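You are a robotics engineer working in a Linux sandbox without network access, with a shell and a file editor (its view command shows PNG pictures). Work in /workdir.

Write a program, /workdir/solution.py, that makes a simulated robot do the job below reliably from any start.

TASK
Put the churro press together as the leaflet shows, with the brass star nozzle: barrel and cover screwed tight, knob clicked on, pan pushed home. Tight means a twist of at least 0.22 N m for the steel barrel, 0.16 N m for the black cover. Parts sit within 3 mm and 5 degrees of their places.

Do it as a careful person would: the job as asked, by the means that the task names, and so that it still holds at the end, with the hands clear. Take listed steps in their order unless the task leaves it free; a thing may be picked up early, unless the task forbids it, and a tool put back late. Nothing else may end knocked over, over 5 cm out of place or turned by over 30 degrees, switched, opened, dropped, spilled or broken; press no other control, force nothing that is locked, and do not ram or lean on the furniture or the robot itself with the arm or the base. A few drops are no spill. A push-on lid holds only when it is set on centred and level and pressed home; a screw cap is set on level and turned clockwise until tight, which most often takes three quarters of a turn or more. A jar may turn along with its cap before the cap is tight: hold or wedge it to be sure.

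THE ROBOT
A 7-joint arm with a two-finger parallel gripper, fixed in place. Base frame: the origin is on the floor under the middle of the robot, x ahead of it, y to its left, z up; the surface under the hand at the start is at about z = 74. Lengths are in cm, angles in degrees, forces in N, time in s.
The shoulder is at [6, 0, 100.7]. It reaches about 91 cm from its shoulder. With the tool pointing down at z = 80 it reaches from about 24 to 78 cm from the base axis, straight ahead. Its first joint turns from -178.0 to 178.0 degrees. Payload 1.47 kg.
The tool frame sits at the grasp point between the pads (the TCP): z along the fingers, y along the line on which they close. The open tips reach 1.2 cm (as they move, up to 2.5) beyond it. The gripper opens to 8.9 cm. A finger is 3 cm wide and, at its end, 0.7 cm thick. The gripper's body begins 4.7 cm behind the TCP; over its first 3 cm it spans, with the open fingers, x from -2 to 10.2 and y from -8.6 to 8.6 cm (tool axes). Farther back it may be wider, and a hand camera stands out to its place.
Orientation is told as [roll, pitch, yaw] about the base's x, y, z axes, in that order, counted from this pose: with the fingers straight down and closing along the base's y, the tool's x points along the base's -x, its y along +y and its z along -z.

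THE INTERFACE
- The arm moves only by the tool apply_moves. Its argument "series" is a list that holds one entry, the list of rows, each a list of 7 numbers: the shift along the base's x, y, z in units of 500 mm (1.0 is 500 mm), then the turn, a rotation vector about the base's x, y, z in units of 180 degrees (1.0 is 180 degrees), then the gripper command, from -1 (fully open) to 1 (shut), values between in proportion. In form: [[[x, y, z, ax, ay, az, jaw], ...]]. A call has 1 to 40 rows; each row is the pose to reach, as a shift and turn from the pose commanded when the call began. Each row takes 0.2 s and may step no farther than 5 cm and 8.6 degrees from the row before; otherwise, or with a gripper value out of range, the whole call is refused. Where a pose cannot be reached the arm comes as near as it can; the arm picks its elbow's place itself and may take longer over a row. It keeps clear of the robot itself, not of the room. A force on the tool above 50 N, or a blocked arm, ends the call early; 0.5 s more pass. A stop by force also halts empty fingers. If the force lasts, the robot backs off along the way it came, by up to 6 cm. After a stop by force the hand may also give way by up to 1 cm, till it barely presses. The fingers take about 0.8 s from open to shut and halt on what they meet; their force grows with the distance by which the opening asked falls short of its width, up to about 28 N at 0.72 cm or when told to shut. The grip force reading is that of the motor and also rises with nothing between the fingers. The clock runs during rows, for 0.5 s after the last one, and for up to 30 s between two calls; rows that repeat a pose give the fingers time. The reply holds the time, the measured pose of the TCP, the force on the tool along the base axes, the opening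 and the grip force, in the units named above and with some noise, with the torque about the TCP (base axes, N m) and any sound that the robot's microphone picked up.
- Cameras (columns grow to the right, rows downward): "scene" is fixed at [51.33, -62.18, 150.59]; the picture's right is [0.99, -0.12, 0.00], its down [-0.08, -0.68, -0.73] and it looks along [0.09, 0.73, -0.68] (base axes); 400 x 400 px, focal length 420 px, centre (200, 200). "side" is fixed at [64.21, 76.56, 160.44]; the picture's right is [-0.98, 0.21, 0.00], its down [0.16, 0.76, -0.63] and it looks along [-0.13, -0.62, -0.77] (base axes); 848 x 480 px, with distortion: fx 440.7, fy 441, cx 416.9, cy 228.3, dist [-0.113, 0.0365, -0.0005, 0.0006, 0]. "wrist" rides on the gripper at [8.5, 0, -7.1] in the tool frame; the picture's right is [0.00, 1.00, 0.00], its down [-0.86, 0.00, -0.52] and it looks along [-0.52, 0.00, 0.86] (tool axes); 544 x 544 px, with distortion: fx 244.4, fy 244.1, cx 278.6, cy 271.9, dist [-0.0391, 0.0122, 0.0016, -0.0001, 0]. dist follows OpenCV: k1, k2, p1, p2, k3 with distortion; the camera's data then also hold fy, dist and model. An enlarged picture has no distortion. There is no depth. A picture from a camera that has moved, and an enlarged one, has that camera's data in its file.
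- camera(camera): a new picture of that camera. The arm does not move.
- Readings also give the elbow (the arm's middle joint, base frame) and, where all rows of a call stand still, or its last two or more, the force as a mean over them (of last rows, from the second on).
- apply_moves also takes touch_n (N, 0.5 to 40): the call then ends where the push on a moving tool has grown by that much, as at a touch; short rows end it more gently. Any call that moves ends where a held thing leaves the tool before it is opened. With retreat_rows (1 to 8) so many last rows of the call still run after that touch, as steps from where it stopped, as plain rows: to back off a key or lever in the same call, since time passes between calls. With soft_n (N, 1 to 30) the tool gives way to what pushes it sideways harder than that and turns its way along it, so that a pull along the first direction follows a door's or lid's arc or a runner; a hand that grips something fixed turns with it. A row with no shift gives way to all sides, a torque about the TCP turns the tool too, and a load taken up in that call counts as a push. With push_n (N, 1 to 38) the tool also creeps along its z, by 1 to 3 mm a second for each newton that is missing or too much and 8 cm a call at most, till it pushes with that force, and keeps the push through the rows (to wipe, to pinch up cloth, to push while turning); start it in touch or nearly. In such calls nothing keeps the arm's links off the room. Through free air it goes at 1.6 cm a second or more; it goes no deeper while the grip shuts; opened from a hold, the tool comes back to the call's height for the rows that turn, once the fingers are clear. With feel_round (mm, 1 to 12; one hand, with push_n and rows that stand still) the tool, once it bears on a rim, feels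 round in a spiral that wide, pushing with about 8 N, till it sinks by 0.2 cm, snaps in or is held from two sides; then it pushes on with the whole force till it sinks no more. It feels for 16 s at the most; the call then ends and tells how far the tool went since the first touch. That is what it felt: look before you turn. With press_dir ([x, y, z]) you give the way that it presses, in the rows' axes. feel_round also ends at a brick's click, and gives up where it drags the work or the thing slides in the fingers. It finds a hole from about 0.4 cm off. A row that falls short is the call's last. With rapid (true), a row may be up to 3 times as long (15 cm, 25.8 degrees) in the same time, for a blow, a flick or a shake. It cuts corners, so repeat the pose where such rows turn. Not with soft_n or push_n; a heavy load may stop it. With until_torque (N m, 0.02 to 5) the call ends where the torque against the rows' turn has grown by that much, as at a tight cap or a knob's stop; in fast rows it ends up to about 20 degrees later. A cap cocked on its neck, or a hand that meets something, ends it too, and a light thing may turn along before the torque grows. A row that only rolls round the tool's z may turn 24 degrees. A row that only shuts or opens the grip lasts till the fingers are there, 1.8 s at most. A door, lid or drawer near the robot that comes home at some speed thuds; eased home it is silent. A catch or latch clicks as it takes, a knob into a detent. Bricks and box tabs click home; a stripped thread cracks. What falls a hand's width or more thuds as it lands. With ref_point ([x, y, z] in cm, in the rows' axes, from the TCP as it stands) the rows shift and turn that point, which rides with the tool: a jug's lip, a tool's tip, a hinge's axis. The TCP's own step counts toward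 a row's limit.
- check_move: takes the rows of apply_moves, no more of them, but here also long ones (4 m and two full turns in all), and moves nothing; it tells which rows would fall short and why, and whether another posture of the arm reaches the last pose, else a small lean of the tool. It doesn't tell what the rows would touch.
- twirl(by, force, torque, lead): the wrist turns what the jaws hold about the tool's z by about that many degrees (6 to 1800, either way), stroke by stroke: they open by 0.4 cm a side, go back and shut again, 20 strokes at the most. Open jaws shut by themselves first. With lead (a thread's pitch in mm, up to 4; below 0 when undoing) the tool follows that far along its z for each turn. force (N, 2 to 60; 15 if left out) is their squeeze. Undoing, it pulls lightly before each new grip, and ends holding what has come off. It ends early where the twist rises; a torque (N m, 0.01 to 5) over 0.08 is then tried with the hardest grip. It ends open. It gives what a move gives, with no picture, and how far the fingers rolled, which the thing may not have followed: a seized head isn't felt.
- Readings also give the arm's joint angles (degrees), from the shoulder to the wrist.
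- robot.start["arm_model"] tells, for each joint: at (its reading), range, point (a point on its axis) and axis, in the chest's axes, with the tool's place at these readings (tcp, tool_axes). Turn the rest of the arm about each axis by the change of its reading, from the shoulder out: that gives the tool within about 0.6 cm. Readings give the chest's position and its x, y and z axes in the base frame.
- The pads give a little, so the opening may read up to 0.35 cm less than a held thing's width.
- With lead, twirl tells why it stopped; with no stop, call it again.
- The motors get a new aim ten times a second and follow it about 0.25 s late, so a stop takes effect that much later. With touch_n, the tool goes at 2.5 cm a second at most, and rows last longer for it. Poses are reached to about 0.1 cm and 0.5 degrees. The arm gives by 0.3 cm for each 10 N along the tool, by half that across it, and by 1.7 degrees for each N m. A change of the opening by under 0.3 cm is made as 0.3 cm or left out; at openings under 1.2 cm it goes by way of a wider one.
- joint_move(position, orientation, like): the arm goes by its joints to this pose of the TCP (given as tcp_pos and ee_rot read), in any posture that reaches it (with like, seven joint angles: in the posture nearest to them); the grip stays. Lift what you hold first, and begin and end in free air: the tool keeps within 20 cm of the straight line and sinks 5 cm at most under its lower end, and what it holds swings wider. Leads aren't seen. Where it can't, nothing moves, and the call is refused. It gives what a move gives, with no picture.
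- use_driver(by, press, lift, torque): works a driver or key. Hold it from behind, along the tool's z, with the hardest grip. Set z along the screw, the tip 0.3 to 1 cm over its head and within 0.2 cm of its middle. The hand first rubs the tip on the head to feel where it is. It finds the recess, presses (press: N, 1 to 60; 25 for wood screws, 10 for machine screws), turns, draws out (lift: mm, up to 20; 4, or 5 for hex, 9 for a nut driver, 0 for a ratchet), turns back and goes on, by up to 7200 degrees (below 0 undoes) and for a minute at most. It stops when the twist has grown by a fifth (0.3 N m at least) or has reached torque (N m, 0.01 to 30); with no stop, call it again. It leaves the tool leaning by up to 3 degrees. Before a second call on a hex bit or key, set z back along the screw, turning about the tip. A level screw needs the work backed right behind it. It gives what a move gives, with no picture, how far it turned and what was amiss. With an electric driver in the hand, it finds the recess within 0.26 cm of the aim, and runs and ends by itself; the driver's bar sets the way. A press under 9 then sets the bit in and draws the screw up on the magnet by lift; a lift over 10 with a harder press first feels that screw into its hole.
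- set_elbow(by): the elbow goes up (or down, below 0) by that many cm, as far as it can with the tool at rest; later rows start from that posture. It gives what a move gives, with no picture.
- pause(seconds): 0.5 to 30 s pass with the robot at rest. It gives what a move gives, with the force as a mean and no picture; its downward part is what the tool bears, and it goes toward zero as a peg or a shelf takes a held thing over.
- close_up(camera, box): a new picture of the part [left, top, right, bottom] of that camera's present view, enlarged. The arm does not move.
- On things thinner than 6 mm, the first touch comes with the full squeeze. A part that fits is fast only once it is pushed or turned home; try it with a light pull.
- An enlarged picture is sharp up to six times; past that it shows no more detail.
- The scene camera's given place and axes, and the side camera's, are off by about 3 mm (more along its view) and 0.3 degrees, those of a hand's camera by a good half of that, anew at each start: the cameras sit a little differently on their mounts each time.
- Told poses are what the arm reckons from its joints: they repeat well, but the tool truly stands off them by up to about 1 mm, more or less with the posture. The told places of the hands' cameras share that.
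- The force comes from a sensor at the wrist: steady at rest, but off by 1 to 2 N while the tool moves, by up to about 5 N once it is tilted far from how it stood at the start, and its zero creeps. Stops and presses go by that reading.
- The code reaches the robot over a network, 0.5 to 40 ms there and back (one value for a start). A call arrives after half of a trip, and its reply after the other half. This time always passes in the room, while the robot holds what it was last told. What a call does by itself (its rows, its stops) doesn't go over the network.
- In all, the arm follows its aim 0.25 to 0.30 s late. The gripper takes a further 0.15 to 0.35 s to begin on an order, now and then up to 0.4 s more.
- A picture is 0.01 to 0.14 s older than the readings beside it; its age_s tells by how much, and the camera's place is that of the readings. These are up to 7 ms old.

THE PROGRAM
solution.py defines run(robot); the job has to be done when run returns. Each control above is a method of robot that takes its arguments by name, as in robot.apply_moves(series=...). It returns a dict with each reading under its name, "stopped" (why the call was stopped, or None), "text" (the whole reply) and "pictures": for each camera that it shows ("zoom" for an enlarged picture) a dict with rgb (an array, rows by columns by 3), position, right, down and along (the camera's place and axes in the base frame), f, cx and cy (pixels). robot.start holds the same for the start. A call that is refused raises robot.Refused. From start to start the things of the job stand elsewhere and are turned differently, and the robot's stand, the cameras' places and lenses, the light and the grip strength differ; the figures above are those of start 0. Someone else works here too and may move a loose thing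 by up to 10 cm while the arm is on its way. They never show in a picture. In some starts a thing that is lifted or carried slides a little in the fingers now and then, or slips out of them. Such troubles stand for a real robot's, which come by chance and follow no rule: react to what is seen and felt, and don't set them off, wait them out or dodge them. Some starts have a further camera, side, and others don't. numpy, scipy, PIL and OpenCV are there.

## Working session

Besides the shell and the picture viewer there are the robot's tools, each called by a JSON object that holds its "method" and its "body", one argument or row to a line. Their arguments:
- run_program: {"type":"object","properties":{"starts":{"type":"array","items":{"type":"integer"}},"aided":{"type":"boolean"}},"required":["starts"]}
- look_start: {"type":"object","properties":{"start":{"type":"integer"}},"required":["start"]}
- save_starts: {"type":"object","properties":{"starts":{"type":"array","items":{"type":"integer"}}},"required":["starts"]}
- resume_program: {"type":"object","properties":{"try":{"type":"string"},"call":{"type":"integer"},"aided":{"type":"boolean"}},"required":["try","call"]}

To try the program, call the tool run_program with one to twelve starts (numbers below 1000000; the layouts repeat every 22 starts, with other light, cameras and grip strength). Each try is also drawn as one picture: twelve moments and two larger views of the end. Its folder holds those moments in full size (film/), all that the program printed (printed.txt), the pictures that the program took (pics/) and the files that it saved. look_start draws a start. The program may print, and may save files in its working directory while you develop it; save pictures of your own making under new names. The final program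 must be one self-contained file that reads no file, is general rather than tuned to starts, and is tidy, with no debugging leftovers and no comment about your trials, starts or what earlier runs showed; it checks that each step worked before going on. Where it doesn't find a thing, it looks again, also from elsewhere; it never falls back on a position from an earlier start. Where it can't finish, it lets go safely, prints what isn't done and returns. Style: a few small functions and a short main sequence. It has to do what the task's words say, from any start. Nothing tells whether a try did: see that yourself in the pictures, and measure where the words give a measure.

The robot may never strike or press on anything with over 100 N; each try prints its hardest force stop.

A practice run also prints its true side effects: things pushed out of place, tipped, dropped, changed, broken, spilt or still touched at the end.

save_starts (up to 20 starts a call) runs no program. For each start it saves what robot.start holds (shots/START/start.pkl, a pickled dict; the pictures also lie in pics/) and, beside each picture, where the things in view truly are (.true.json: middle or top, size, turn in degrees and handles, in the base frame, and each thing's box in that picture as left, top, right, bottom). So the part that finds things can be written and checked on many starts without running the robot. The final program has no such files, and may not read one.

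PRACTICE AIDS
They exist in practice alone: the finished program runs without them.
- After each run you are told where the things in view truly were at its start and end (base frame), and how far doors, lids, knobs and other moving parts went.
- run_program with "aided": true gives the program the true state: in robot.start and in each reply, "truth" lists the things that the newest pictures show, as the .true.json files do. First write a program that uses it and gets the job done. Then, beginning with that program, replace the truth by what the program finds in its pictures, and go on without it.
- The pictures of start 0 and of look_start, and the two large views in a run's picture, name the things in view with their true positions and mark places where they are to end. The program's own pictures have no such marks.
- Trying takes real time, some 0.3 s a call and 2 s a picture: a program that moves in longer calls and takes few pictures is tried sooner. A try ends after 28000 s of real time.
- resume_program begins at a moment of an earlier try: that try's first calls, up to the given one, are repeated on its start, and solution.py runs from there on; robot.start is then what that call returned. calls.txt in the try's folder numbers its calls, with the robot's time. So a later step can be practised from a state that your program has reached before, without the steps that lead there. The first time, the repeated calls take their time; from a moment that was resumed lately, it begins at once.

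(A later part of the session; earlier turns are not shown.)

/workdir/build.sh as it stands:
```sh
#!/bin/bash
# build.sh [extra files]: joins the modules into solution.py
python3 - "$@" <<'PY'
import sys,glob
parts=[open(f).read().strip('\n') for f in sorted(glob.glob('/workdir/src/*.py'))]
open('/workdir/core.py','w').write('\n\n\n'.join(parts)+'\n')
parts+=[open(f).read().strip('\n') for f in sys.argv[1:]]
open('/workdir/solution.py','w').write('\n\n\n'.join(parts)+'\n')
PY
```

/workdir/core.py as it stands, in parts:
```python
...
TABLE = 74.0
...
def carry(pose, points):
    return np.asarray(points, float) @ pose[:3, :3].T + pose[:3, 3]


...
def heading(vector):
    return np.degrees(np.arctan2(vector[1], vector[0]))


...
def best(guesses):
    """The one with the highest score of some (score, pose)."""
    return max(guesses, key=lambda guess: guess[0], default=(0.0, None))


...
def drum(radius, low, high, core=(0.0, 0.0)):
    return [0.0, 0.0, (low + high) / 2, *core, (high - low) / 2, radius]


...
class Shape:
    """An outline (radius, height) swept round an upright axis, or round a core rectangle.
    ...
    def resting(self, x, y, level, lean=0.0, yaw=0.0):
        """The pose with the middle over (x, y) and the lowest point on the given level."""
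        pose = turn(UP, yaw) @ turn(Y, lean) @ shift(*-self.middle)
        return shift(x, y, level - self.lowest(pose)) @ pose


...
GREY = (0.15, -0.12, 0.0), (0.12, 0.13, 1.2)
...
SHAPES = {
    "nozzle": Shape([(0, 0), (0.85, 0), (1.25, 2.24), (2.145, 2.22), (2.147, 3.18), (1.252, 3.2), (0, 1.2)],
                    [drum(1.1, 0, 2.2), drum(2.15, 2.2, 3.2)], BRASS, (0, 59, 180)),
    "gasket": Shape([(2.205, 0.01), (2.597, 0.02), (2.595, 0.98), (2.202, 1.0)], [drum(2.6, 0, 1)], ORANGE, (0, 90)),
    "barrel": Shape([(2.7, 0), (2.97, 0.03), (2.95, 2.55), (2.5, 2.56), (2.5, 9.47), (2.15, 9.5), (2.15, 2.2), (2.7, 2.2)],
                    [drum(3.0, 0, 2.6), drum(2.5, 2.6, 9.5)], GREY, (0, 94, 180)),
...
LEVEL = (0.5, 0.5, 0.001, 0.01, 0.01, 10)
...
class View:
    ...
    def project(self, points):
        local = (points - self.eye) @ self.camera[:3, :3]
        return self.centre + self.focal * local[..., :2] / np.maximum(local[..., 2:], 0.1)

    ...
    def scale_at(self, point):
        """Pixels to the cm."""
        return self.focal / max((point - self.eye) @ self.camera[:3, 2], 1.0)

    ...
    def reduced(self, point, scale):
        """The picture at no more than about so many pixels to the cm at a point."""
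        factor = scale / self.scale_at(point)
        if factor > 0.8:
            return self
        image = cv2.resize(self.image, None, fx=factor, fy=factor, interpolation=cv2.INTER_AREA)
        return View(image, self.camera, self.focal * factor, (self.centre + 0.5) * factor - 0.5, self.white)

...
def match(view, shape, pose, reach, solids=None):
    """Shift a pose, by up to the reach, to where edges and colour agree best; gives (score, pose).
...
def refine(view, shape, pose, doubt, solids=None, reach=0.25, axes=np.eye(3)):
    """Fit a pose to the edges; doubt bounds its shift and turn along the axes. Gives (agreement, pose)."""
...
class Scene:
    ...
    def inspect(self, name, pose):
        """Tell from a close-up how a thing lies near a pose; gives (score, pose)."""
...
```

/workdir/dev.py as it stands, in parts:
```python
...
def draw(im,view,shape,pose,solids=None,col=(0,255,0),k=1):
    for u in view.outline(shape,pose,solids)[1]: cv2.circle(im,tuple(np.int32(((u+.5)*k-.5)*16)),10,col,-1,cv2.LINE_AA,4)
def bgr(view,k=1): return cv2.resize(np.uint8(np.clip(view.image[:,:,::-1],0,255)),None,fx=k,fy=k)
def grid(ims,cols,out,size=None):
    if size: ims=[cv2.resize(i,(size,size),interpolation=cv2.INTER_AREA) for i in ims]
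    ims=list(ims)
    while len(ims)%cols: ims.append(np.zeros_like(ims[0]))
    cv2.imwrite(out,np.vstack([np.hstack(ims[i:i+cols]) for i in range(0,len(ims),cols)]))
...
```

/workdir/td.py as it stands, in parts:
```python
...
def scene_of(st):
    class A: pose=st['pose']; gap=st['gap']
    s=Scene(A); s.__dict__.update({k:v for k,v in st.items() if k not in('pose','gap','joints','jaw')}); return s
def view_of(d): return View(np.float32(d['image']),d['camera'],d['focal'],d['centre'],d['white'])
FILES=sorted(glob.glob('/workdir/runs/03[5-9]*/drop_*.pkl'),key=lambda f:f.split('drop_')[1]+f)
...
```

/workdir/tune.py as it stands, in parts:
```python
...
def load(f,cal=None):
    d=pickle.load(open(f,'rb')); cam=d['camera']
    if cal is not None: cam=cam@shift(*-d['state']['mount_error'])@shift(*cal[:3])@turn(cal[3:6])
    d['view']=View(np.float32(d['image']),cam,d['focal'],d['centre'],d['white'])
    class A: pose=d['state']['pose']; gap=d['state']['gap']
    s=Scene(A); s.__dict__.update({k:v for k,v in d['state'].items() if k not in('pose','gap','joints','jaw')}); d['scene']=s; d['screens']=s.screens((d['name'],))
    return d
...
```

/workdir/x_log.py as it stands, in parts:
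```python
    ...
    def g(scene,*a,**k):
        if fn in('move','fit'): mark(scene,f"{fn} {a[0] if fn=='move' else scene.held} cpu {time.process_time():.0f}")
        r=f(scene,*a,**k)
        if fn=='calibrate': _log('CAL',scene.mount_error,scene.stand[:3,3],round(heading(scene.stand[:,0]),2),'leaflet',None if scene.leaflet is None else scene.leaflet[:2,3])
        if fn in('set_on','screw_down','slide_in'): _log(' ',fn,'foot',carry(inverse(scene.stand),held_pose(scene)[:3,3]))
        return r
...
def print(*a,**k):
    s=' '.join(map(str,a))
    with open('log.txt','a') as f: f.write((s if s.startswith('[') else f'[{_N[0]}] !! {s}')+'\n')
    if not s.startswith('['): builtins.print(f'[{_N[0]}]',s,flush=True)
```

```bash
cd /workdir && cat dev.py && ./build.sh && time OMP_NUM_THREADS=1 python3 td.py
```

```text
from core import *
import pickle,json,time,glob,re
np.set_printoptions(suppress=True,precision=3,linewidth=160)
NAMES={'brass star nozzle':'nozzle','orange gasket':'gasket','white plunger':'plunger','wooden palm disc':'disc','steel drip pan':'pan','steel barrel':'barrel','black cover':'cover','red knob':'knob','nozzle block':'nozzle block'}
def truth(i):
    T={}
    for c in ['scene','wrist','side']:
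        for t in json.load(open(f'shots/{i%22}/pics/000_{c}.true.json'))['things']:
            if t['name'] in NAMES: T[NAMES[t['name']]]=t
    return T
def pose_of(r):
    pose = shift(*r["tcp_pos"]); pose[:3, :3] = Rotation.from_euler("xyz", r["ee_rot"], degrees=True).as_matrix(); return pose @ FINGERS_DOWN
def draw(im,view,shape,pose,solids=None,col=(0,255,0),k=1):
    for u in view.outline(shape,pose,solids)[1]: cv2.circle(im,tuple(np.int32(((u+.5)*k-.5)*16)),10,col,-1,cv2.LINE_AA,4)
def bgr(view,k=1): return cv2.resize(np.uint8(np.clip(view.image[:,:,::-1],0,255)),None,fx=k,fy=k)
def grid(ims,cols,out,size=None):
    if size: ims=[cv2.resize(i,(size,size),interpolation=cv2.INTER_AREA) for i in ims]
    ims=list(ims)
    while len(ims)%cols: ims.append(np.zeros_like(ims[0]))
    cv2.imwrite(out,np.vstack([np.hstack(ims[i:i+cols]) for i in range(0,len(ims),cols)]))
class FakeArm:
    gap=8.88
    def show(s,r):
        s.r=r; v=View.of(r['pictures']['wrist'],np.zeros(3)); s.pose=v.camera@turn(UP,-90)@turn(Y,CAMERA_LEAN)@shift(*-CAMERA)
    def ask(s,*a,**k): return s.r
 0 barrel  z77.2 t99  ov 0.00/0.33 ov 0.42/0.47 | 0.26 e0.4 a-5 | 0.25 e0.4 a-5 | 0.43 e0.1 a-1
 1 barrel  z76.8 t94  ov 0.45/0.40 ov 0.28/0.00 | 0.35 e0.2 a-0 | 0.35 e0.1 a-0 | 0.38 e0.2 a-0
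11 barrel  z76.8 t94  ov 0.00/0.32 ov 0.00/0.41 | 0.39 e0.1 a+0 | 0.38 e0.1 a-1 | 0.35 e0.2 a-0
12 barrel  z77.0 t98  ov 0.34/0.28 ov 0.45/0.00 | 0.38 e0.1 a-1 | 0.23 e0.3 a-4 | 0.41 e0.0 a-1
 2 barrel  z76.8 t94  ov 0.35/0.20 ov 0.39/0.22 | 0.38 e0.2 a+0 | 0.37 e0.2 a+0 | 0.40 e0.2 a-0
 6 barrel  z76.8 t94  ov 0.52/0.00 ov 0.00/0.53 | 0.44 e0.1 a-0 | 0.45 e0.1 a+0 | 0.34 e0.1 a-0
 7 barrel  z76.8 t94  ov 0.43/0.00 ov 0.00/0.50 | 0.40 e0.1 a+0 | 0.32 e0.1 a+0 | 0.40 e0.1 a-0
 8 barrel  z76.8 t94  ov 0.52/0.23 ov 0.00/0.40 | 0.40 e0.1 a+0 | 0.16 e0.7 a+0 | 0.16 e3.4 a-0
 9 barrel  z79.3 t0   ov 0.50/0.26 ov 0.51/0.35 | 0.34 e0.3 a+0 | 0.32 e0.3 a+0 | 0.36 e0.3 a+0
 2 cover   z75.7 t18  ov 0.64/0.00 ov 0.60/0.00 | 0.44 e0.3 a+1 | 0.18 e0.5 a-18 | 0.39 e0.3 a-2
 6 cover   z75.2 t172 ov 0.52/0.00 ov 0.59/0.00 | 0.18 e0.4 a-172 | 0.71 e0.1 a+0 | 0.23 e0.6 a-172
 8 cover   z75.4 t0   ov 0.57/0.39 ov 0.00/0.37 | 0.37 e0.1 a+0 | 0.59 e0.1 a+0 | 0.36 e0.1 a+0
 9 cover   z74.8 t180 ov 0.54/0.00 ov 0.67/0.00 | 0.38 e0.3 a-180 | 0.52 e0.3 a-0 | 0.38 e0.2 a-180
12 disc    z74.7 t180 ov 0.74/0.00 ov 0.61/0.00 | 0.53 e0.1 a+0 | 0.65 e0.2 a+0 | 0.59 e0.1 a+0
 2 disc    z75.3 t0   ov 0.70/0.00 ov 0.70/0.00 | 0.54 e0.2 a+0 | 0.55 e0.2 a+0 | 0.53 e0.2 a+0
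 6 disc    z75.3 t0   ov 0.72/0.00 ov 0.67/0.00 | 0.46 e0.1 a+0 | 0.58 e0.2 a+0 | 0.44 e0.1 a+0
 7 disc    z75.3 t0   ov 0.69/0.00 ov 0.75/0.00 | 0.56 e0.0 a+0 | 0.52 e0.0 a+0 | 0.52 e0.1 a+0
 9 disc    z74.7 t180 ov 0.77/0.00 ov 0.61/0.00 | 0.59 e0.4 a+0 | 0.77 e0.4 a+0 | 0.71 e0.3 a+0
 1 gasket  z76.6 t90  ov 0.53/0.37 ov 0.65/0.00 | 0.66 e0.1 a-0 | 0.51 e0.1 a-0 | 0.69 e0.1 a-0
 2 gasket  z75.1 t180 ov 0.60/0.00 ov 0.59/0.00 | 0.77 e0.3 a+0 | 0.70 e0.2 a+0 | 0.69 e0.2 a+0
 7 gasket  z75.1 t0   ov 0.69/0.00 ov 0.00/0.25 | 0.72 e0.0 a+0 | 0.76 e0.1 a+0 | 0.77 e0.0 a+0
 8 gasket  z75.5 t154 ov 0.00/0.56 ov 0.00/0.68 | 0.00 e1.1 a-26 | 0.00 e1.1 a-26 | 0.00 e1.1 a-26
 9 gasket  z74.5 t0   ov 0.32/0.25 ov 0.47/0.36 | 0.89 e0.3 a+0 | 0.88 e0.3 a+0 | 0.83 e0.2 a+0
 1 knob    z75.1 t90  ov 0.70/0.31 ov 0.78/0.27 | 0.52 e0.2 a+0 | 0.50 e0.2 a-90 | 0.28 e0.3 a-90
12 knob    z75.1 t89  ov 0.00/0.40 ov 0.62/0.26 | 0.47 e0.1 a+1 | 0.40 e0.3 a-89 | 0.38 e0.6 a-81
 2 knob    z75.7 t90  ov 0.48/0.00 ov 0.00/0.61 | 0.00 e1.1 a+0 | 0.41 e0.2 a+0 | 0.56 e0.2 a-0
 6 knob    z77.1 t0   ov 0.00/0.53 ov 0.00/0.41 | 0.00 e1.5 a+0 | 0.00 e1.6 a+0 | 0.76 e0.5 a+3
 7 knob    z75.7 t158 ov 0.53/0.00 ov 0.52/0.32 | 0.26 e0.2 a-68 | 0.35 e0.2 a-73 | 0.45 e0.2 a-68
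 8 knob    z75.7 t90  ov 0.72/0.40 ov 0.75/0.36 | 0.31 e0.1 a-90 | 0.53 e0.0 a+0 | 0.66 e0.2 a+0
 1 nozzle  z76.2 t0   ov 0.80/0.23 ov 0.77/0.22 | 0.59 e0.1 a+0 | 0.54 e0.1 a+0 | 0.56 e0.1 a+0
12 nozzle  z76.2 t180 ov 0.69/0.00 ov 0.46/0.00 | 0.38 e0.1 a-0 | 0.45 e0.2 a-0 | 0.38 e0.2 a-0
 2 nozzle  z76.5 t149 ov 0.38/0.00 ov 0.41/0.00 | 0.18 e1.1 a+31 | 0.10 e0.9 a+31 | 0.24 e0.9 a-149
 6 nozzle  z77.6 t3   ov 0.53/0.00 ov 0.74/0.00 | 0.00 e1.4 a-3 | 0.40 e1.7 a-0 | 0.44 e0.9 a+1
 8 nozzle  z76.1 t58  ov 0.42/0.00 ov 0.46/0.00 | 0.38 e0.1 a+1 | 0.42 e0.1 a+1 | 0.35 e0.1 a+1
 9 nozzle  z76.3 t156 ov 0.47/0.00 ov 0.34/0.00 | 0.20 e1.3 a-97 | 0.14 e1.2 a-156 | 0.21 e0.8 a-156
 0 pan     z74.9 t0   ov 0.00/0.31 ov 0.00/0.33 | 0.62 e0.2 a+0 | 0.48 e0.2 a+0 | 0.65 e0.1 a+0
 1 pan     z74.9 t0   ov 0.81/0.00 ov 0.81/0.00 | 0.52 e0.3 a+0 | 0.39 e0.2 a+0 | 0.46 e0.2 a+0
11 pan     z76.2 t149 ov 0.42/0.00 ov 0.00/0.29 | 0.21 e2.0 a+31 | 0.20 e1.4 a-149 | 0.15 e1.6 a+31
12 pan     z75.2 t4   ov 0.70/0.00 ov 0.00/0.27 | 0.60 e0.3 a-2 | 0.62 e0.4 a-4 | 0.51 e0.4 a-4
 2 pan     z76.5 t135 ov 0.38/0.00 ov 0.00/0.26 | 0.00 e5.0 a-135 | 0.18 e1.7 a-135 | 0.04 e2.6 a-135
 5 pan     z74.9 t0   ov 0.00/0.27 ov 0.45/0.25 | 0.81 e0.1 a+0 | 0.51 e0.1 a+0 | 0.42 e0.1 a+0
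 6 pan     z74.9 t0   ov 0.76/0.00 ov 0.77/0.00 | 0.55 e0.2 a+0 | 0.59 e0.2 a+0 | 0.57 e0.3 a+1
 9 pan     z75.3 t5   ov 0.65/0.00 ov 0.61/0.00 | 0.77 e0.4 a-1 | 0.34 e0.4 a-5 | 0.57 e0.4 a+1
 0 plunger z75.3 t98  ov 0.40/0.18 ov 0.47/0.00 | 0.24 e0.5 a-0 | 0.15 e0.1 a-0 | 0.21 e0.6 a+0
 1 plunger z75.3 t98  ov 0.00/0.13 ov 0.00/0.40 | 0.30 e0.2 a+0 | 0.18 e0.3 a+0 | 0.33 e0.2 a+0
11 plunger z75.3 t98  ov 0.00/0.22 ov 0.40/0.00 | 0.19 e0.6 a+0 | 0.16 e0.4 a+0 | 0.27 e0.3 a+0
12 plunger z75.3 t98  ov 0.28/0.33 ov 0.40/0.00 | 0.17 e0.5 a-0 | 0.45 e0.5 a+0 | 0.14 e0.5 a-0
 2 plunger z75.3 t98  ov 0.41/0.00 ov 0.51/0.14 | 0.17 e0.5 a-0 | 0.13 e0.3 a-0 | 0.16 e0.2 a-0
 5 plunger z75.3 t98  ov 0.51/0.00 ov 0.42/0.00 | 0.12 e0.2 a+0 | 0.23 e0.2 a+0 | 0.16 e0.4 a+0
 6 plunger z75.3 t98  ov 0.45/0.00 ov 0.50/0.00 | 0.20 e0.3 a+0 | 0.33 e0.1 a-0 | 0.17 e0.5 a+0
 7 plunger z75.3 t98  ov 0.41/0.00 ov 0.29/0.00 | 0.30 e0.3 a-0 | 0.17 e0.5 a-0 | 0.23 e0.3 a+0
 8 plunger z75.9 t98  ov 0.00/0.05 ov 0.00/0.28 | 0.00 e0.7 a+0 | 0.00 e0.8 a+0 | 0.00 e0.6 a+0
 9 plunger z75.3 t98  ov 0.44/0.00 ov 0.42/0.00 | 0.35 e0.3 a-0 | 0.17 e0.8 a-0 | 0.41 e0.3 a-0
real	1m43.047s
user	3m19.816s
sys	0m1.836s
```

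```bash
cd /workdir && cat > tv.py <<'E'
from td import *
import sys
name=sys.argv[1]; ims=[]
fs=[f for f in FILES if f'drop_{name}.' in f]
if len(sys.argv)>2: fs=[f for f in fs if f.split('/')[3][9:] in sys.argv[2:]]
for f in fs:
    d=pickle.load(open(f,'rb'))
    print(f,d['truth'])
    for c in d['closeups']: ims.append(bgr(view_of(c)))
grid(ims,6,'v/a.png',320)
E
python3 tv.py plunger 0 1 12 2 5 8
```

```text
/workdir/runs/035_start0/drop_plunger.pkl {'name': 'white plunger', 'centre': [54.1, -28.4, 75.3], 'size': [4.2, 4.2, 13.1], 'yaw': -38.0, 'tilt': 98, 'foot_top_z': [71.5, 79.1]}
/workdir/runs/035_start1/drop_plunger.pkl {'name': 'white plunger', 'centre': [42.2, 2.9, 75.3], 'size': [4.2, 4.2, 13.1], 'yaw': 98.0, 'tilt': 98, 'foot_top_z': [71.5, 79.2]}
/workdir/runs/035_start12/drop_plunger.pkl {'name': 'white plunger', 'centre': [58.0, 46.6, 75.3], 'size': [4.2, 4.2, 13.1], 'yaw': -17.0, 'tilt': 98, 'foot_top_z': [71.7, 78.9]}
/workdir/runs/035_start2/drop_plunger.pkl {'name': 'white plunger', 'centre': [73.6, -20.5, 75.3], 'size': [4.2, 4.2, 13.1], 'yaw': -125.0, 'tilt': 98, 'foot_top_z': [71.8, 78.9]}
/workdir/runs/035_start5/drop_plunger.pkl {'name': 'white plunger', 'centre': [81.1, -22.3, 75.3], 'size': [4.2, 4.2, 13.1], 'yaw': -91.0, 'tilt': 98, 'foot_top_z': [71.8, 78.9]}
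/workdir/runs/035_start8/drop_plunger.pkl {'name': 'white plunger', 'centre': [62.6, 7.1, 75.9], 'size': [4.2, 4.2, 13.1], 'yaw': 8.0, 'tilt': 98, 'foot_top_z': [72.1, 79.7]}
```

View /workdir/v/a.png

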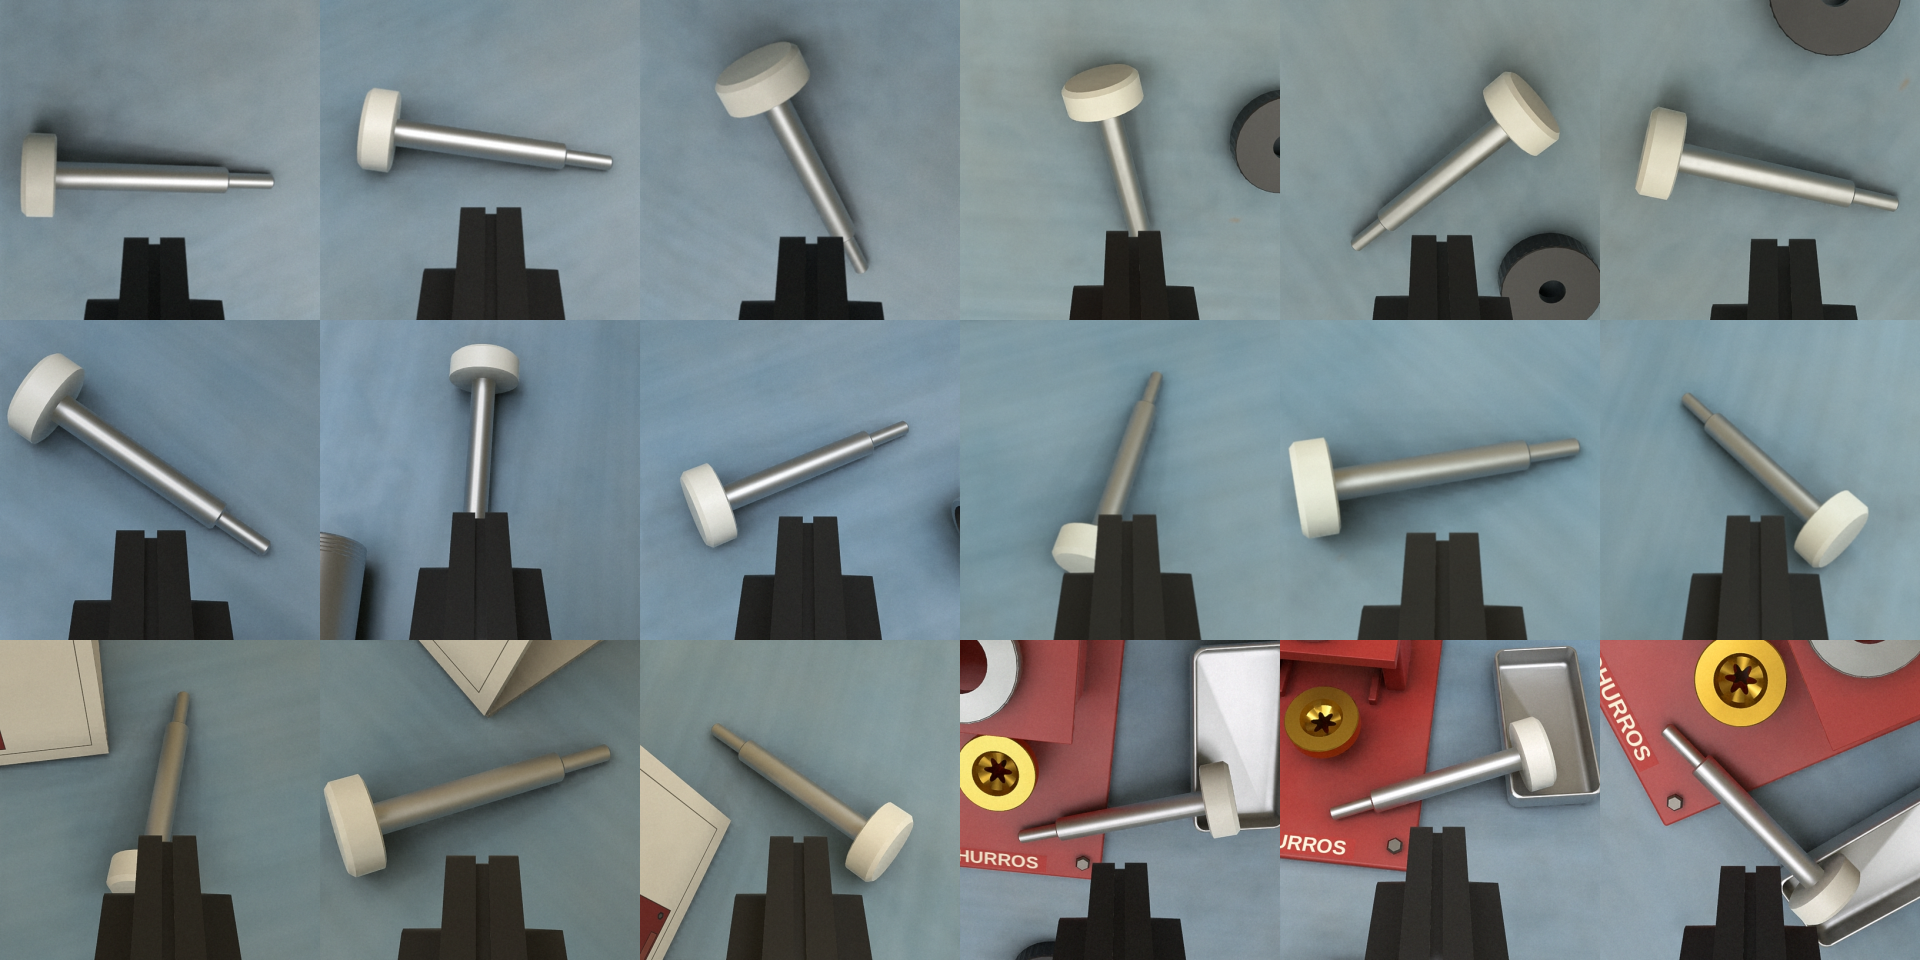

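```bash
cd /workdir && cat > tv2.py <<'E'
from td import *
ims=[]
for st,k in ((0,1),(2,1),(5,1),(1,2),(12,2),(6,0)):
    d=pickle.load(open(f'/workdir/runs/035_start{st}/drop_plunger.pkl','rb')); t=d['truth']; c=d['closeups'][k]
    s=scene_of(c['state']); v=view_of(c); s.close_up=lambda *a:v
    sc,p=s.inspect('plunger',SHAPES['plunger'].resting(*t['centre'][:2],TABLE))
    im=bgr(v,1.2); draw(im,v,SHAPES['plunger'],p,None,(0,0,255),1.2); ims.append(im); print(v.size,v.scale_at(p[:3,3]),sc)
grid(ims,3,'v/a.png',650)
E
python3 tv2.py
```

```text
[544 544] 33.316332323330904 0.14887828708456416
[544 544] 40.03881145586725 0.12711689362810905
[544 544] 40.304643268378136 0.22884759070757069
[544 544] 36.38138728233999 0.325067268204997
[544 544] 33.12268874011746 0.14134359962006984
[544 544] 30.327577684291526 0.1986946761946344
```

View /workdir/v/a.png

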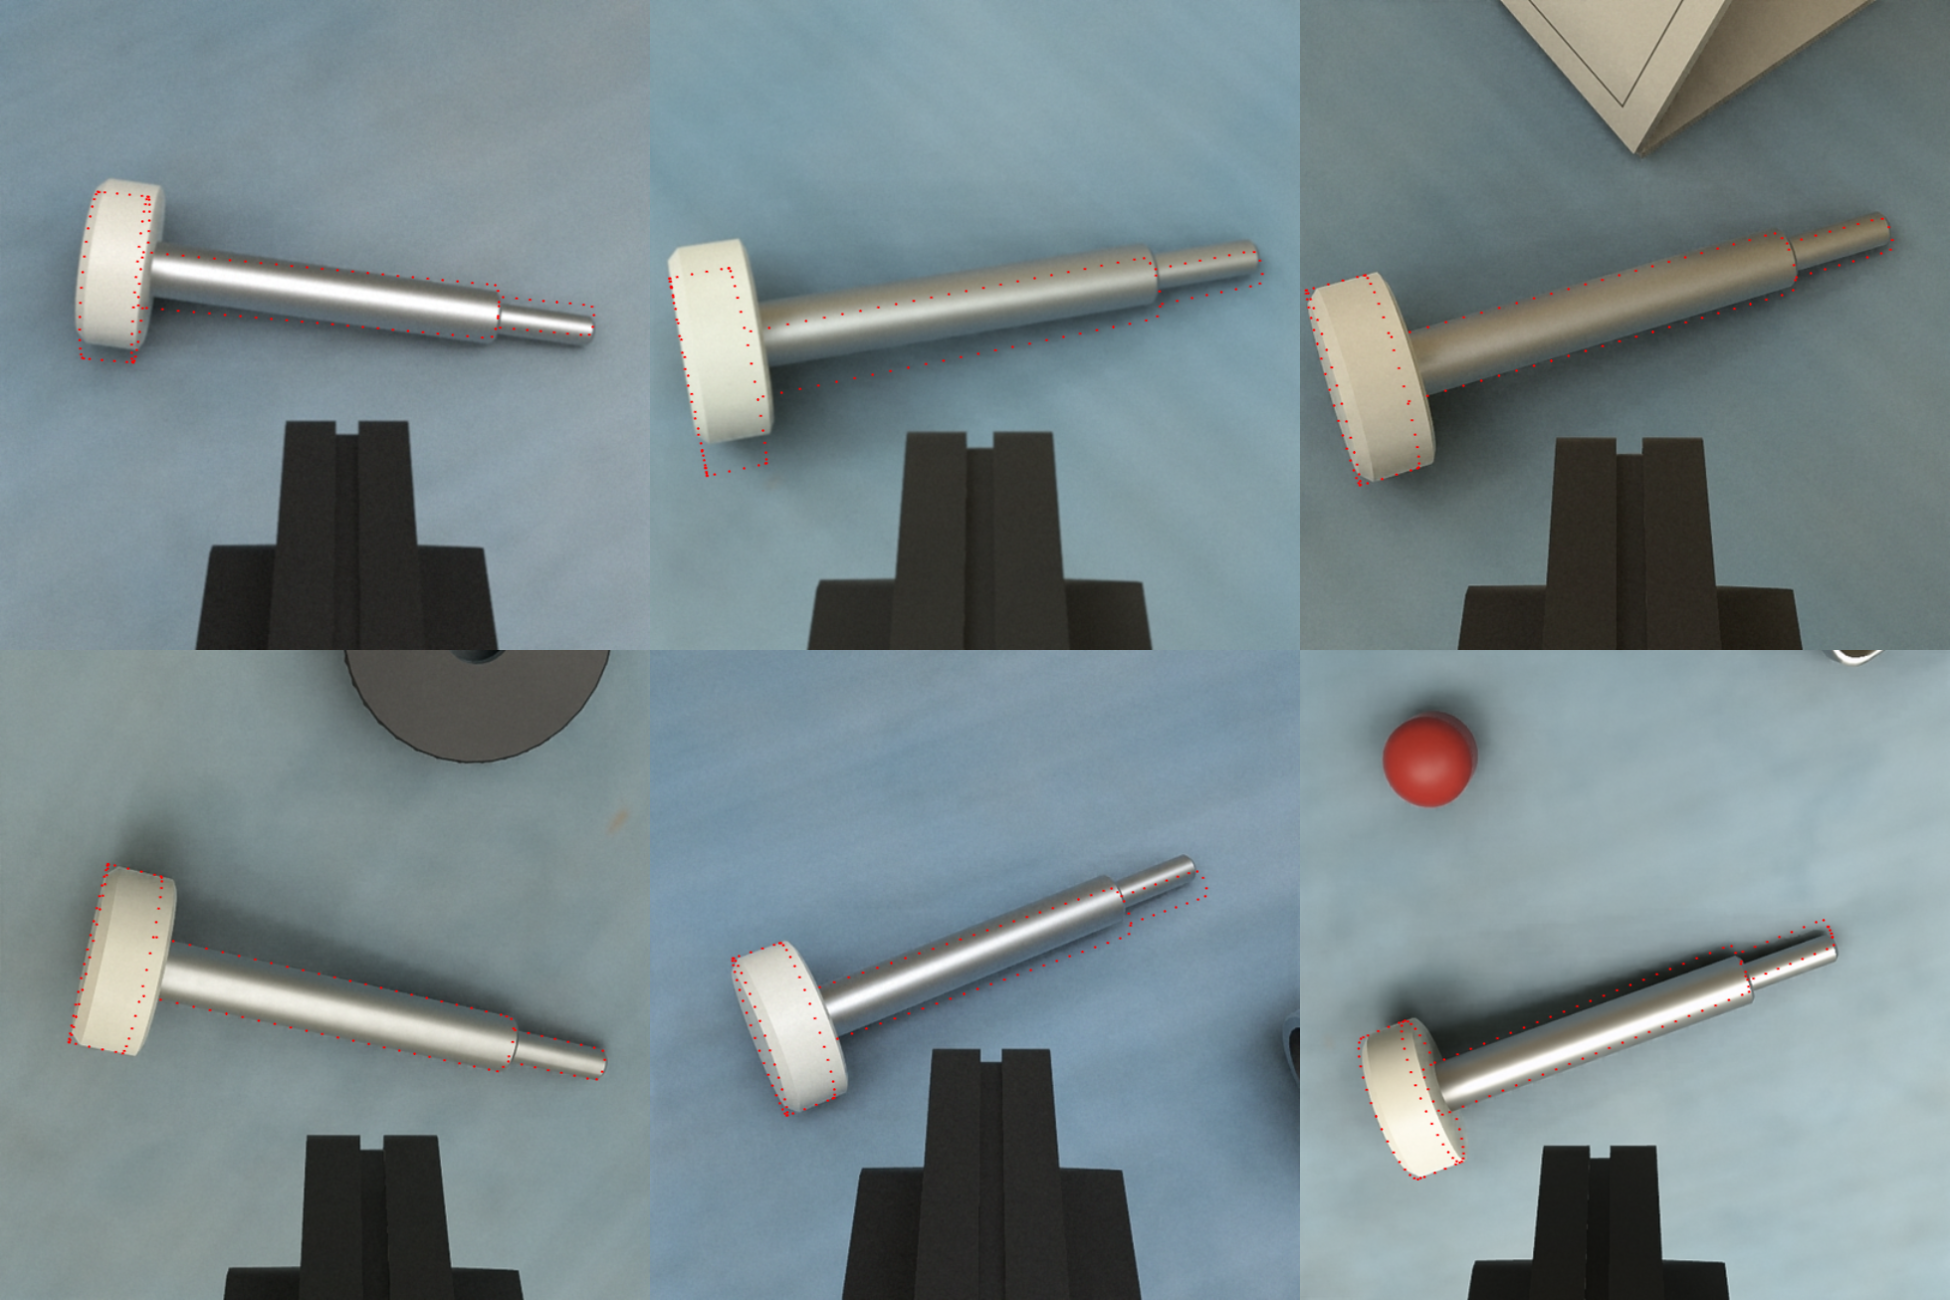

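```bash
cd /workdir && for f in runs/0{2,3}*/log.txt; do grep -H "left the tool" $f | grep -v "!!" | sed -e 's/ F \[.*gap/ gap/' | cut -c1-150; done | grep -v "^runs/035" | head -60; ls runs | tail -50 | tr '\n' ' '
```

```text
runs/029_start1/log.txt:[85] joint {} [47.92 22.47 91.88] gap 0.2 2.6 stopped: the held thing left the tool; the commanded pose is now the measured on
runs/029_start1/log.txt:[160] apply {} [71.11 15.02 86.16] gap 4.04 0.2 stopped in row 3: the held thing left the tool; the commanded pose is now the 
runs/030_start0/log.txt:[83] apply {} [65.95  9.92 86.35] gap 3.59 0.0 stopped in row 3: the held thing left the tool; the commanded pose is now the m
runs/030_start1/log.txt:[252] joint {} [52.92 -2.68 91.76] gap 3.76 2.0 heard: thud | stopped: the held thing left the tool; the commanded pose is now
runs/031_start2/log.txt:[84] apply {} [66.11  0.07 86.34] gap 4.36 1.1 stopped in row 3: the held thing left the tool; the commanded pose is now the m
runs/031_start3/log.txt:[31] joint {} [61.98  8.74 97.13] gap 2.01 2.4 heard: thud, thud | stopped: the held thing left the tool; the commanded pose i
runs/031_start4/log.txt:[76] apply {} [65.94 20.   85.28] gap 2.8 0.0 stopped in row 3: the held thing left the tool; the commanded pose is now the me
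runs/031_start4/log.txt:[124] joint {} [37.72 29.87 87.84] gap 3.48 1.2 stopped: the held thing left the tool; the commanded pose is now the measured 
runs/031_start5/log.txt:[74] apply {} [65.86  4.94 86.27] gap 3.84 0.1 stopped in row 3: the held thing left the tool; the commanded pose is now the m
runs/031_start6/log.txt:[96] apply {} [66.1   4.93 86.67] gap 2.83 0.1 stopped in row 3: the held thing left the tool; the commanded pose is now the m
runs/031_start7/log.txt:[32] joint {} [62.03  0.01 97.13] gap 1.85 1.9 heard: thud | stopped: the held thing left the tool; the commanded pose is now 
runs/032_start10/log.txt:[297] joint {} [50.73  9.92 80.59] gap 3.88 2.1 stopped: the held thing left the tool; the commanded pose is now the measured
runs/032_start11/log.txt:[73] apply {} [66.14 10.02 86.28] gap 3.8 0.1 stopped in row 3: the held thing left the tool; the commanded pose is now the m
runs/032_start3/log.txt:[298] joint {} [61.65  2.83 95.97] gap 3.03 1.5 heard: thud | stopped: the held thing left the tool; the commanded pose is now
runs/032_start3/log.txt:[323] joint {} [52.99  5.96 90.98] gap 2.76 2.3 stopped: the held thing left the tool; the commanded pose is now the measured 
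runs/032_start3/log.txt:[403] joint {} [ 62.01   1.69 102.43] gap 2.61 2.3 heard: thud | stopped: the held thing left the tool; the commanded pose is 
runs/032_start4/log.txt:[74] apply {} [65.95 20.15 85.41] gap 3.55 0.9 stopped in row 3: the held thing left the tool; the commanded pose is now the m
runs/032_start5/log.txt:[70] apply {} [65.86  4.92 86.34] gap 3.75 0.0 stopped in row 3: the held thing left the tool; the commanded pose is now the m
runs/032_start7/log.txt:[68] apply {} [66.04 -0.02 86.24] gap 3.72 0.0 stopped in row 3: the held thing left the tool; the commanded pose is now the m
runs/032_start8/log.txt:[95] apply {} [70.9  15.02 86.  ] gap 3.77 0.0 stopped in row 3: the held thing left the tool; the commanded pose is now the m
runs/032_start9/log.txt:[73] apply {} [65.76 20.06 86.17] gap 3.8 0.0 stopped in row 3: the held thing left the tool; the commanded pose is now the me
runs/034_start12/log.txt:[81] apply {} [65.87 -0.07 86.56] gap 3.82 0.1 stopped in row 3: the held thing left the tool; the commanded pose is now the 
runs/034_start14/log.txt:[59] apply {'touch_n': 15} [44.09 32.02 81.79] gap 3.2 0.1 stopped in row 8: the held thing left the tool; the commanded pose
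runs/034_start14/log.txt:[139] apply {} [65.89 10.07 86.53] gap 2.84 0.0 stopped in row 3: the held thing left the tool; the commanded pose is now the
runs/034_start14/log.txt:[185] joint {} [40.   36.07 97.12] gap 2.29 2.2 heard: thud | stopped: the held thing left the tool; the commanded pose is no
runs/034_start14/log.txt:[402] apply {'touch_n': 4} [ 55.62 -15.49  82.85] gap 4.32 0.1 stopped in row 1: the held thing left the tool; the commanded 
runs/034_start14/log.txt:[425] apply {'touch_n': 15} [ 48.84 -12.91  79.76] gap 0.23 2.3 stopped in row 8: the held thing left the tool; the commanded
runs/034_start15/log.txt:[74] apply {} [65.83  9.95 86.32] gap 3.76 0.2 stopped in row 3: the held thing left the tool; the commanded pose is now the 
runs/034_start15/log.txt:[118] joint {} [40.17 35.46 85.35] gap 3.44 2.1 stopped: the held thing left the tool; the commanded pose is now the measured
runs/034_start16/log.txt:[83] apply {} [65.9  10.14 86.01] gap 3.73 0.0 stopped in row 3: the held thing left the tool; the commanded pose is now the 
runs/034_start17/log.txt:[76] apply {} [66.03  4.8  86.23] gap 2.83 0.1 stopped in row 3: the held thing left the tool; the commanded pose is now the 
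runs/034_start18/log.txt:[57] joint {} [61.39 11.1  91.  ] gap 0.0 23.0 stopped: the held thing left the tool; the commanded pose is now the measured 
runs/034_start18/log.txt:[79] joint {} [59.91 13.07 88.08] gap 0.0 22.3 heard: thud | stopped: the held thing left the tool; the commanded pose is now
runs/034_start18/log.txt:[161] joint {} [50.93 26.07 97.08] gap 1.96 2.0 heard: thud | stopped: the held thing left the tool; the commanded pose is no
runs/034_start18/log.txt:[235] joint {} [ 60.77   8.29 102.27] gap 0.0 19.9 stopped: the held thing left the tool; the commanded pose is now the measu
runs/034_start19/log.txt:[75] apply {} [65.95  4.82 86.36] gap 3.76 0.0 stopped in row 3: the held thing left the tool; the commanded pose is now the 
runs/034_start20/log.txt:[195] joint {} [59.39  5.43 95.31] gap 0.0 23.4 stopped: the held thing left the tool; the commanded pose is now the measured
runs/034_start21/log.txt:[114] apply {} [66.09  0.05 86.36] gap 3.31 0.2 stopped in row 3: the held thing left the tool; the commanded pose is now the
018_start0 019_start0 020_start0 021_start0 022_start0 023_start0 024_start0 025_start0 026_start0 027_start0 028_start0 029_start0 029_start1 030_start0 030_start1 031_start2 031_start3 031_start4 031_start5 031_start6 031_start7 032_start10 032_start11 032_start3 032_start4 032_start5 032_start7 032_start8 032_start9 033_start3 034_start12 034_start13 034_start14 034_start15 034_start16 034_start17 034_start18 034_start19 034_start20 034_start21 035_start0 035_start1 035_start11 035_start12 035_start2 035_start5 035_start6 035_start7 035_start8 035_start9 
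```

```bash
cd /workdir && grep -H "!!" runs/03[1-4]*/log.txt | cut -c1-170 | head -90
```

```text
runs/031_start2/log.txt:[261] !! Setback: no clear way for the arm.
runs/031_start2/log.txt:[302] !! The churro press is put together.
runs/031_start3/log.txt:[31] !! Setback: the arm was stopped on its way: the held thing left the tool; the commanded pose is now the measured one.
runs/031_start3/log.txt:[194] !! Not done: nozzle, gasket, barrel, plunger, cover, disc, knob, pan.
runs/031_start4/log.txt:[124] !! Setback: the arm was stopped on its way: the held thing left the tool; the commanded pose is now the measured one.
runs/031_start4/log.txt:[174] !! Setback: the arm was stopped on its way: the force on the tool passed its limit at 54 N (the readings are from after the stop); the comma
runs/031_start4/log.txt:[177] !! Stopped: the arm was stopped on its way: the force on the tool passed its limit at 84 N (the readings are from after the stop); the comma
runs/031_start4/log.txt:[177] !! Not done: barrel, plunger, cover, disc, knob, pan.
runs/031_start5/log.txt:[126] !! Setback: the fingers missed the barrel.
runs/031_start5/log.txt:[313] !! Setback: no clear way for the arm.
runs/031_start5/log.txt:[336] !! Setback: no clear way for the arm.
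runs/031_start5/log.txt:[368] !! Setback: the pan does not go home.
runs/031_start5/log.txt:[371] !! Stopped: no clear way for the arm.
runs/031_start5/log.txt:[371] !! Not done: pan.
runs/031_start6/log.txt:[314] !! Setback: no clear way for the arm.
runs/031_start6/log.txt:[347] !! Setback: no clear way for the arm.
runs/031_start6/log.txt:[388] !! The churro press is put together.
runs/031_start7/log.txt:[32] !! Setback: the arm was stopped on its way: the held thing left the tool; the commanded pose is now the measured one.
runs/031_start7/log.txt:[63] !! Setback: no way to take the nozzle.
runs/031_start7/log.txt:[180] !! Not done: nozzle, gasket, barrel, plunger, cover, disc, knob, pan.
runs/032_start10/log.txt:[269] !! Setback: the pan does not go home.
runs/032_start10/log.txt:[297] !! Setback: the arm was stopped on its way: the held thing left the tool; the commanded pose is now the measured one.
runs/032_start10/log.txt:[331] !! The churro press is put together.
runs/032_start11/log.txt:[284] !! The churro press is put together.
runs/032_start3/log.txt:[106] !! Setback: joint_move was refused: it found no way there; nothing moved.
runs/032_start3/log.txt:[136] !! Setback: the barrel has slipped.
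runs/032_start3/log.txt:[295] !! Setback: the disc has slipped.
runs/032_start3/log.txt:[298] !! Setback: the arm was stopped on its way: the held thing left the tool; the commanded pose is now the measured one.
runs/032_start3/log.txt:[323] !! Setback: the arm was stopped on its way: the held thing left the tool; the commanded pose is now the measured one.
runs/032_start3/log.txt:[403] !! Setback: the arm was stopped on its way: the held thing left the tool; the commanded pose is now the measured one.
runs/032_start3/log.txt:[435] !! Setback: the pan does not go home.
runs/032_start3/log.txt:[476] !! The churro press is put together.
runs/032_start4/log.txt:[100] !! Setback: the barrel has slipped.
runs/032_start4/log.txt:[151] !! Setback: the barrel has slipped.
runs/032_start4/log.txt:[184] !! Setback: the barrel is caught.
runs/032_start4/log.txt:[370] !! The churro press is put together.
runs/032_start5/log.txt:[309] !! The churro press is put together.
runs/032_start7/log.txt:[337] !! The churro press is put together.
runs/032_start8/log.txt:[276] !! Setback: the pan is not where it was.
runs/032_start8/log.txt:[308] !! The churro press is put together.
runs/032_start9/log.txt:[124] !! Setback: the barrel does not take the thread.
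runs/032_start9/log.txt:[128] !! Setback: the barrel is caught.
runs/032_start9/log.txt:[323] !! The churro press is put together.
runs/033_start3/log.txt:[1] !! now [ 57.6   6.1  -8.9 134.2  18.6  -4.1  40.4]
runs/033_start3/log.txt:[3] !! 1 ok [ 71.3   5.9 -11.3 143.   59.1 -28.2  -7.8]
runs/033_start3/log.txt:[4] !! rest ok [ 71.4   6.  -11.3 143.   59.1 -28.2  -7.7]
runs/034_start12/log.txt:[317] !! The churro press is put together.
runs/034_start13/log.txt:[253] !! Setback: no clear way for the arm.
runs/034_start13/log.txt:[294] !! The churro press is put together.
runs/034_start14/log.txt:[59] !! Setback: the nozzle has slipped out.
runs/034_start14/log.txt:[102] !! Setback: the gasket is not where it was.
runs/034_start14/log.txt:[185] !! Setback: the arm was stopped on its way: the held thing left the tool; the commanded pose is now the measured one.
runs/034_start14/log.txt:[365] !! Setback: no clear way for the arm.
runs/034_start14/log.txt:[382] !! Setback: the pan is not where it was.
runs/034_start14/log.txt:[397] !! Setback: no clear way for the arm.
runs/034_start14/log.txt:[402] !! Setback: the pan has slipped out.
runs/034_start14/log.txt:[425] !! Setback: the pan has slipped out.
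runs/034_start14/log.txt:[448] !! Setback: no clear way for the arm.
runs/034_start14/log.txt:[476] !! Setback: the pan has slipped.
runs/034_start14/log.txt:[501] !! Setback: no clear way for the arm.
runs/034_start14/log.txt:[524] !! Setback: no clear way for the arm.
runs/034_start14/log.txt:[537] !! Not done: pan.
runs/034_start15/log.txt:[118] !! Setback: the arm was stopped on its way: the held thing left the tool; the commanded pose is now the measured one.
runs/034_start15/log.txt:[282] !! Setback: no clear way for the arm.
runs/034_start15/log.txt:[326] !! The churro press is put together.
runs/034_start16/log.txt:[85] !! Setback: the gasket does not go home.
runs/034_start16/log.txt:[141] !! Setback: the gasket is nowhere to be seen.
runs/034_start16/log.txt:[215] !! Setback: the gasket is nowhere to be seen.
runs/034_start16/log.txt:[274] !! Setback: the gasket is nowhere to be seen.
runs/034_start16/log.txt:[316] !! Setback: the gasket is nowhere to be seen.
runs/034_start16/log.txt:[357] !! Setback: the gasket is nowhere to be seen.
runs/034_start16/log.txt:[413] !! Setback: the gasket is nowhere to be seen.
runs/034_start16/log.txt:[499] !! Setback: the gasket is nowhere to be seen.
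runs/034_start16/log.txt:[573] !! Setback: the gasket is nowhere to be seen.
runs/034_start16/log.txt:[577] !! Not done: gasket, barrel, plunger, cover, disc, knob, pan.
runs/034_start17/log.txt:[236] !! Setback: no clear way for the arm.
runs/034_start17/log.txt:[241] !! Setback: no clear way for the arm.
runs/034_start17/log.txt:[246] !! Setback: no clear way for the arm.
runs/034_start17/log.txt:[251] !! Setback: no clear way for the arm.
runs/034_start17/log.txt:[256] !! Setback: no clear way for the arm.
runs/034_start17/log.txt:[261] !! Setback: no clear way for the arm.
runs/034_start17/log.txt:[266] !! Setback: no clear way for the arm.
runs/034_start17/log.txt:[271] !! Setback: no clear way for the arm.
runs/034_start17/log.txt:[276] !! Setback: no clear way for the arm.
runs/034_start17/log.txt:[283] !! Not done: knob, pan.
runs/034_start18/log.txt:[57] !! Setback: the arm was stopped on its way: the held thing left the tool; the commanded pose is now the measured one.
runs/034_start18/log.txt:[79] !! Setback: the arm was stopped on its way: the held thing left the tool; the commanded pose is now the measured one.
runs/034_start18/log.txt:[161] !! Setback: the arm was stopped on its way: the held thing left the tool; the commanded pose is now the measured one.
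runs/034_start18/log.txt:[235] !! Setback: the arm was stopped on its way: the held thing left the tool; the commanded pose is now the measured one.
runs/034_start18/log.txt:[315] !! Setback: the plunger is nowhere to be seen.
```

```bash
cd /workdir && cp -r src src_v34 && cat > fitp.py <<'E'
from td import *
import core
from scipy.optimize import minimize
# fit the plunger's head from lying views
def mk(h,c,c2): return Shape([(0, 0), (2.1-c, 0.01),(2.1,c), (2.1, h-c2),(2.1-c2,h), (0.7, h+0.01), (0.7, 10.37), (0.4, 10.45), (0.4, 13.0), (0, 13.1)],[drum(2.1, 0, 1.3)], GREY, (0, 98))
ims=[]
sh=mk(1.6,0.3,0.05)
for st,k in ((0,1),(2,1),(5,1),(1,2),(12,2),(6,0)):
    d=pickle.load(open(f'/workdir/runs/035_start{st}/drop_plunger.pkl','rb')); t=d['truth']; c=d['closeups'][k]
    s=scene_of(c['state']); v=view_of(c)
    cands=[]
    for yaw in np.arange(-8,9,2):
      for base in range(0,360,90):
        p=sh.resting(*t['centre'][:2],TABLE,97.6,t['yaw']+base+yaw); cands.append(match(v.reduced(p[:3,3],16),sh,p,0.3))
    cands.sort(key=lambda g:-g[0])
    a,p=best(refine(v,sh,g[1],LEVEL,None,0.15) for g in cands[:6])
    print(st,round(a,2),cands[0][0],carry(p,sh.middle)-t['centre'],heading(p[:,2]),t['yaw'])
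    im=bgr(v,2.4); draw(im,v,sh,p,None,(0,0,255),2.4); u=np.int32(v.project(carry(p,[0,0,1]))*2.4); x,y=np.clip(u-220,0,1305-440); ims.append(im[y:y+440,x:x+440])
grid(ims,3,'v/a.png',600)
E
python3 fitp.py
```

```text
0 0.85 0.6471830312630467 [ 0.025 -0.092  0.12 ] -123.39372406172222 -38.0
2 0.83 0.6333521472274565 [0.085 0.161 0.12 ] -32.64360019992805 -125.0
5 0.34 0.14742923006441974 [-0.133 -0.21   0.12 ] 4.960757141169357 -91.0
1 0.87 0.5353632720974333 [ 0.174 -0.105  0.12 ] -162.35065795051676 98.0
12 0.28 0.1697647529283871 [-0.311  0.023  0.12 ] 80.88781669464142 -17.0
6 0.36 0.2885492132233795 [ 0.206 -0.035  0.12 ] -101.11393509803985 162.0
```

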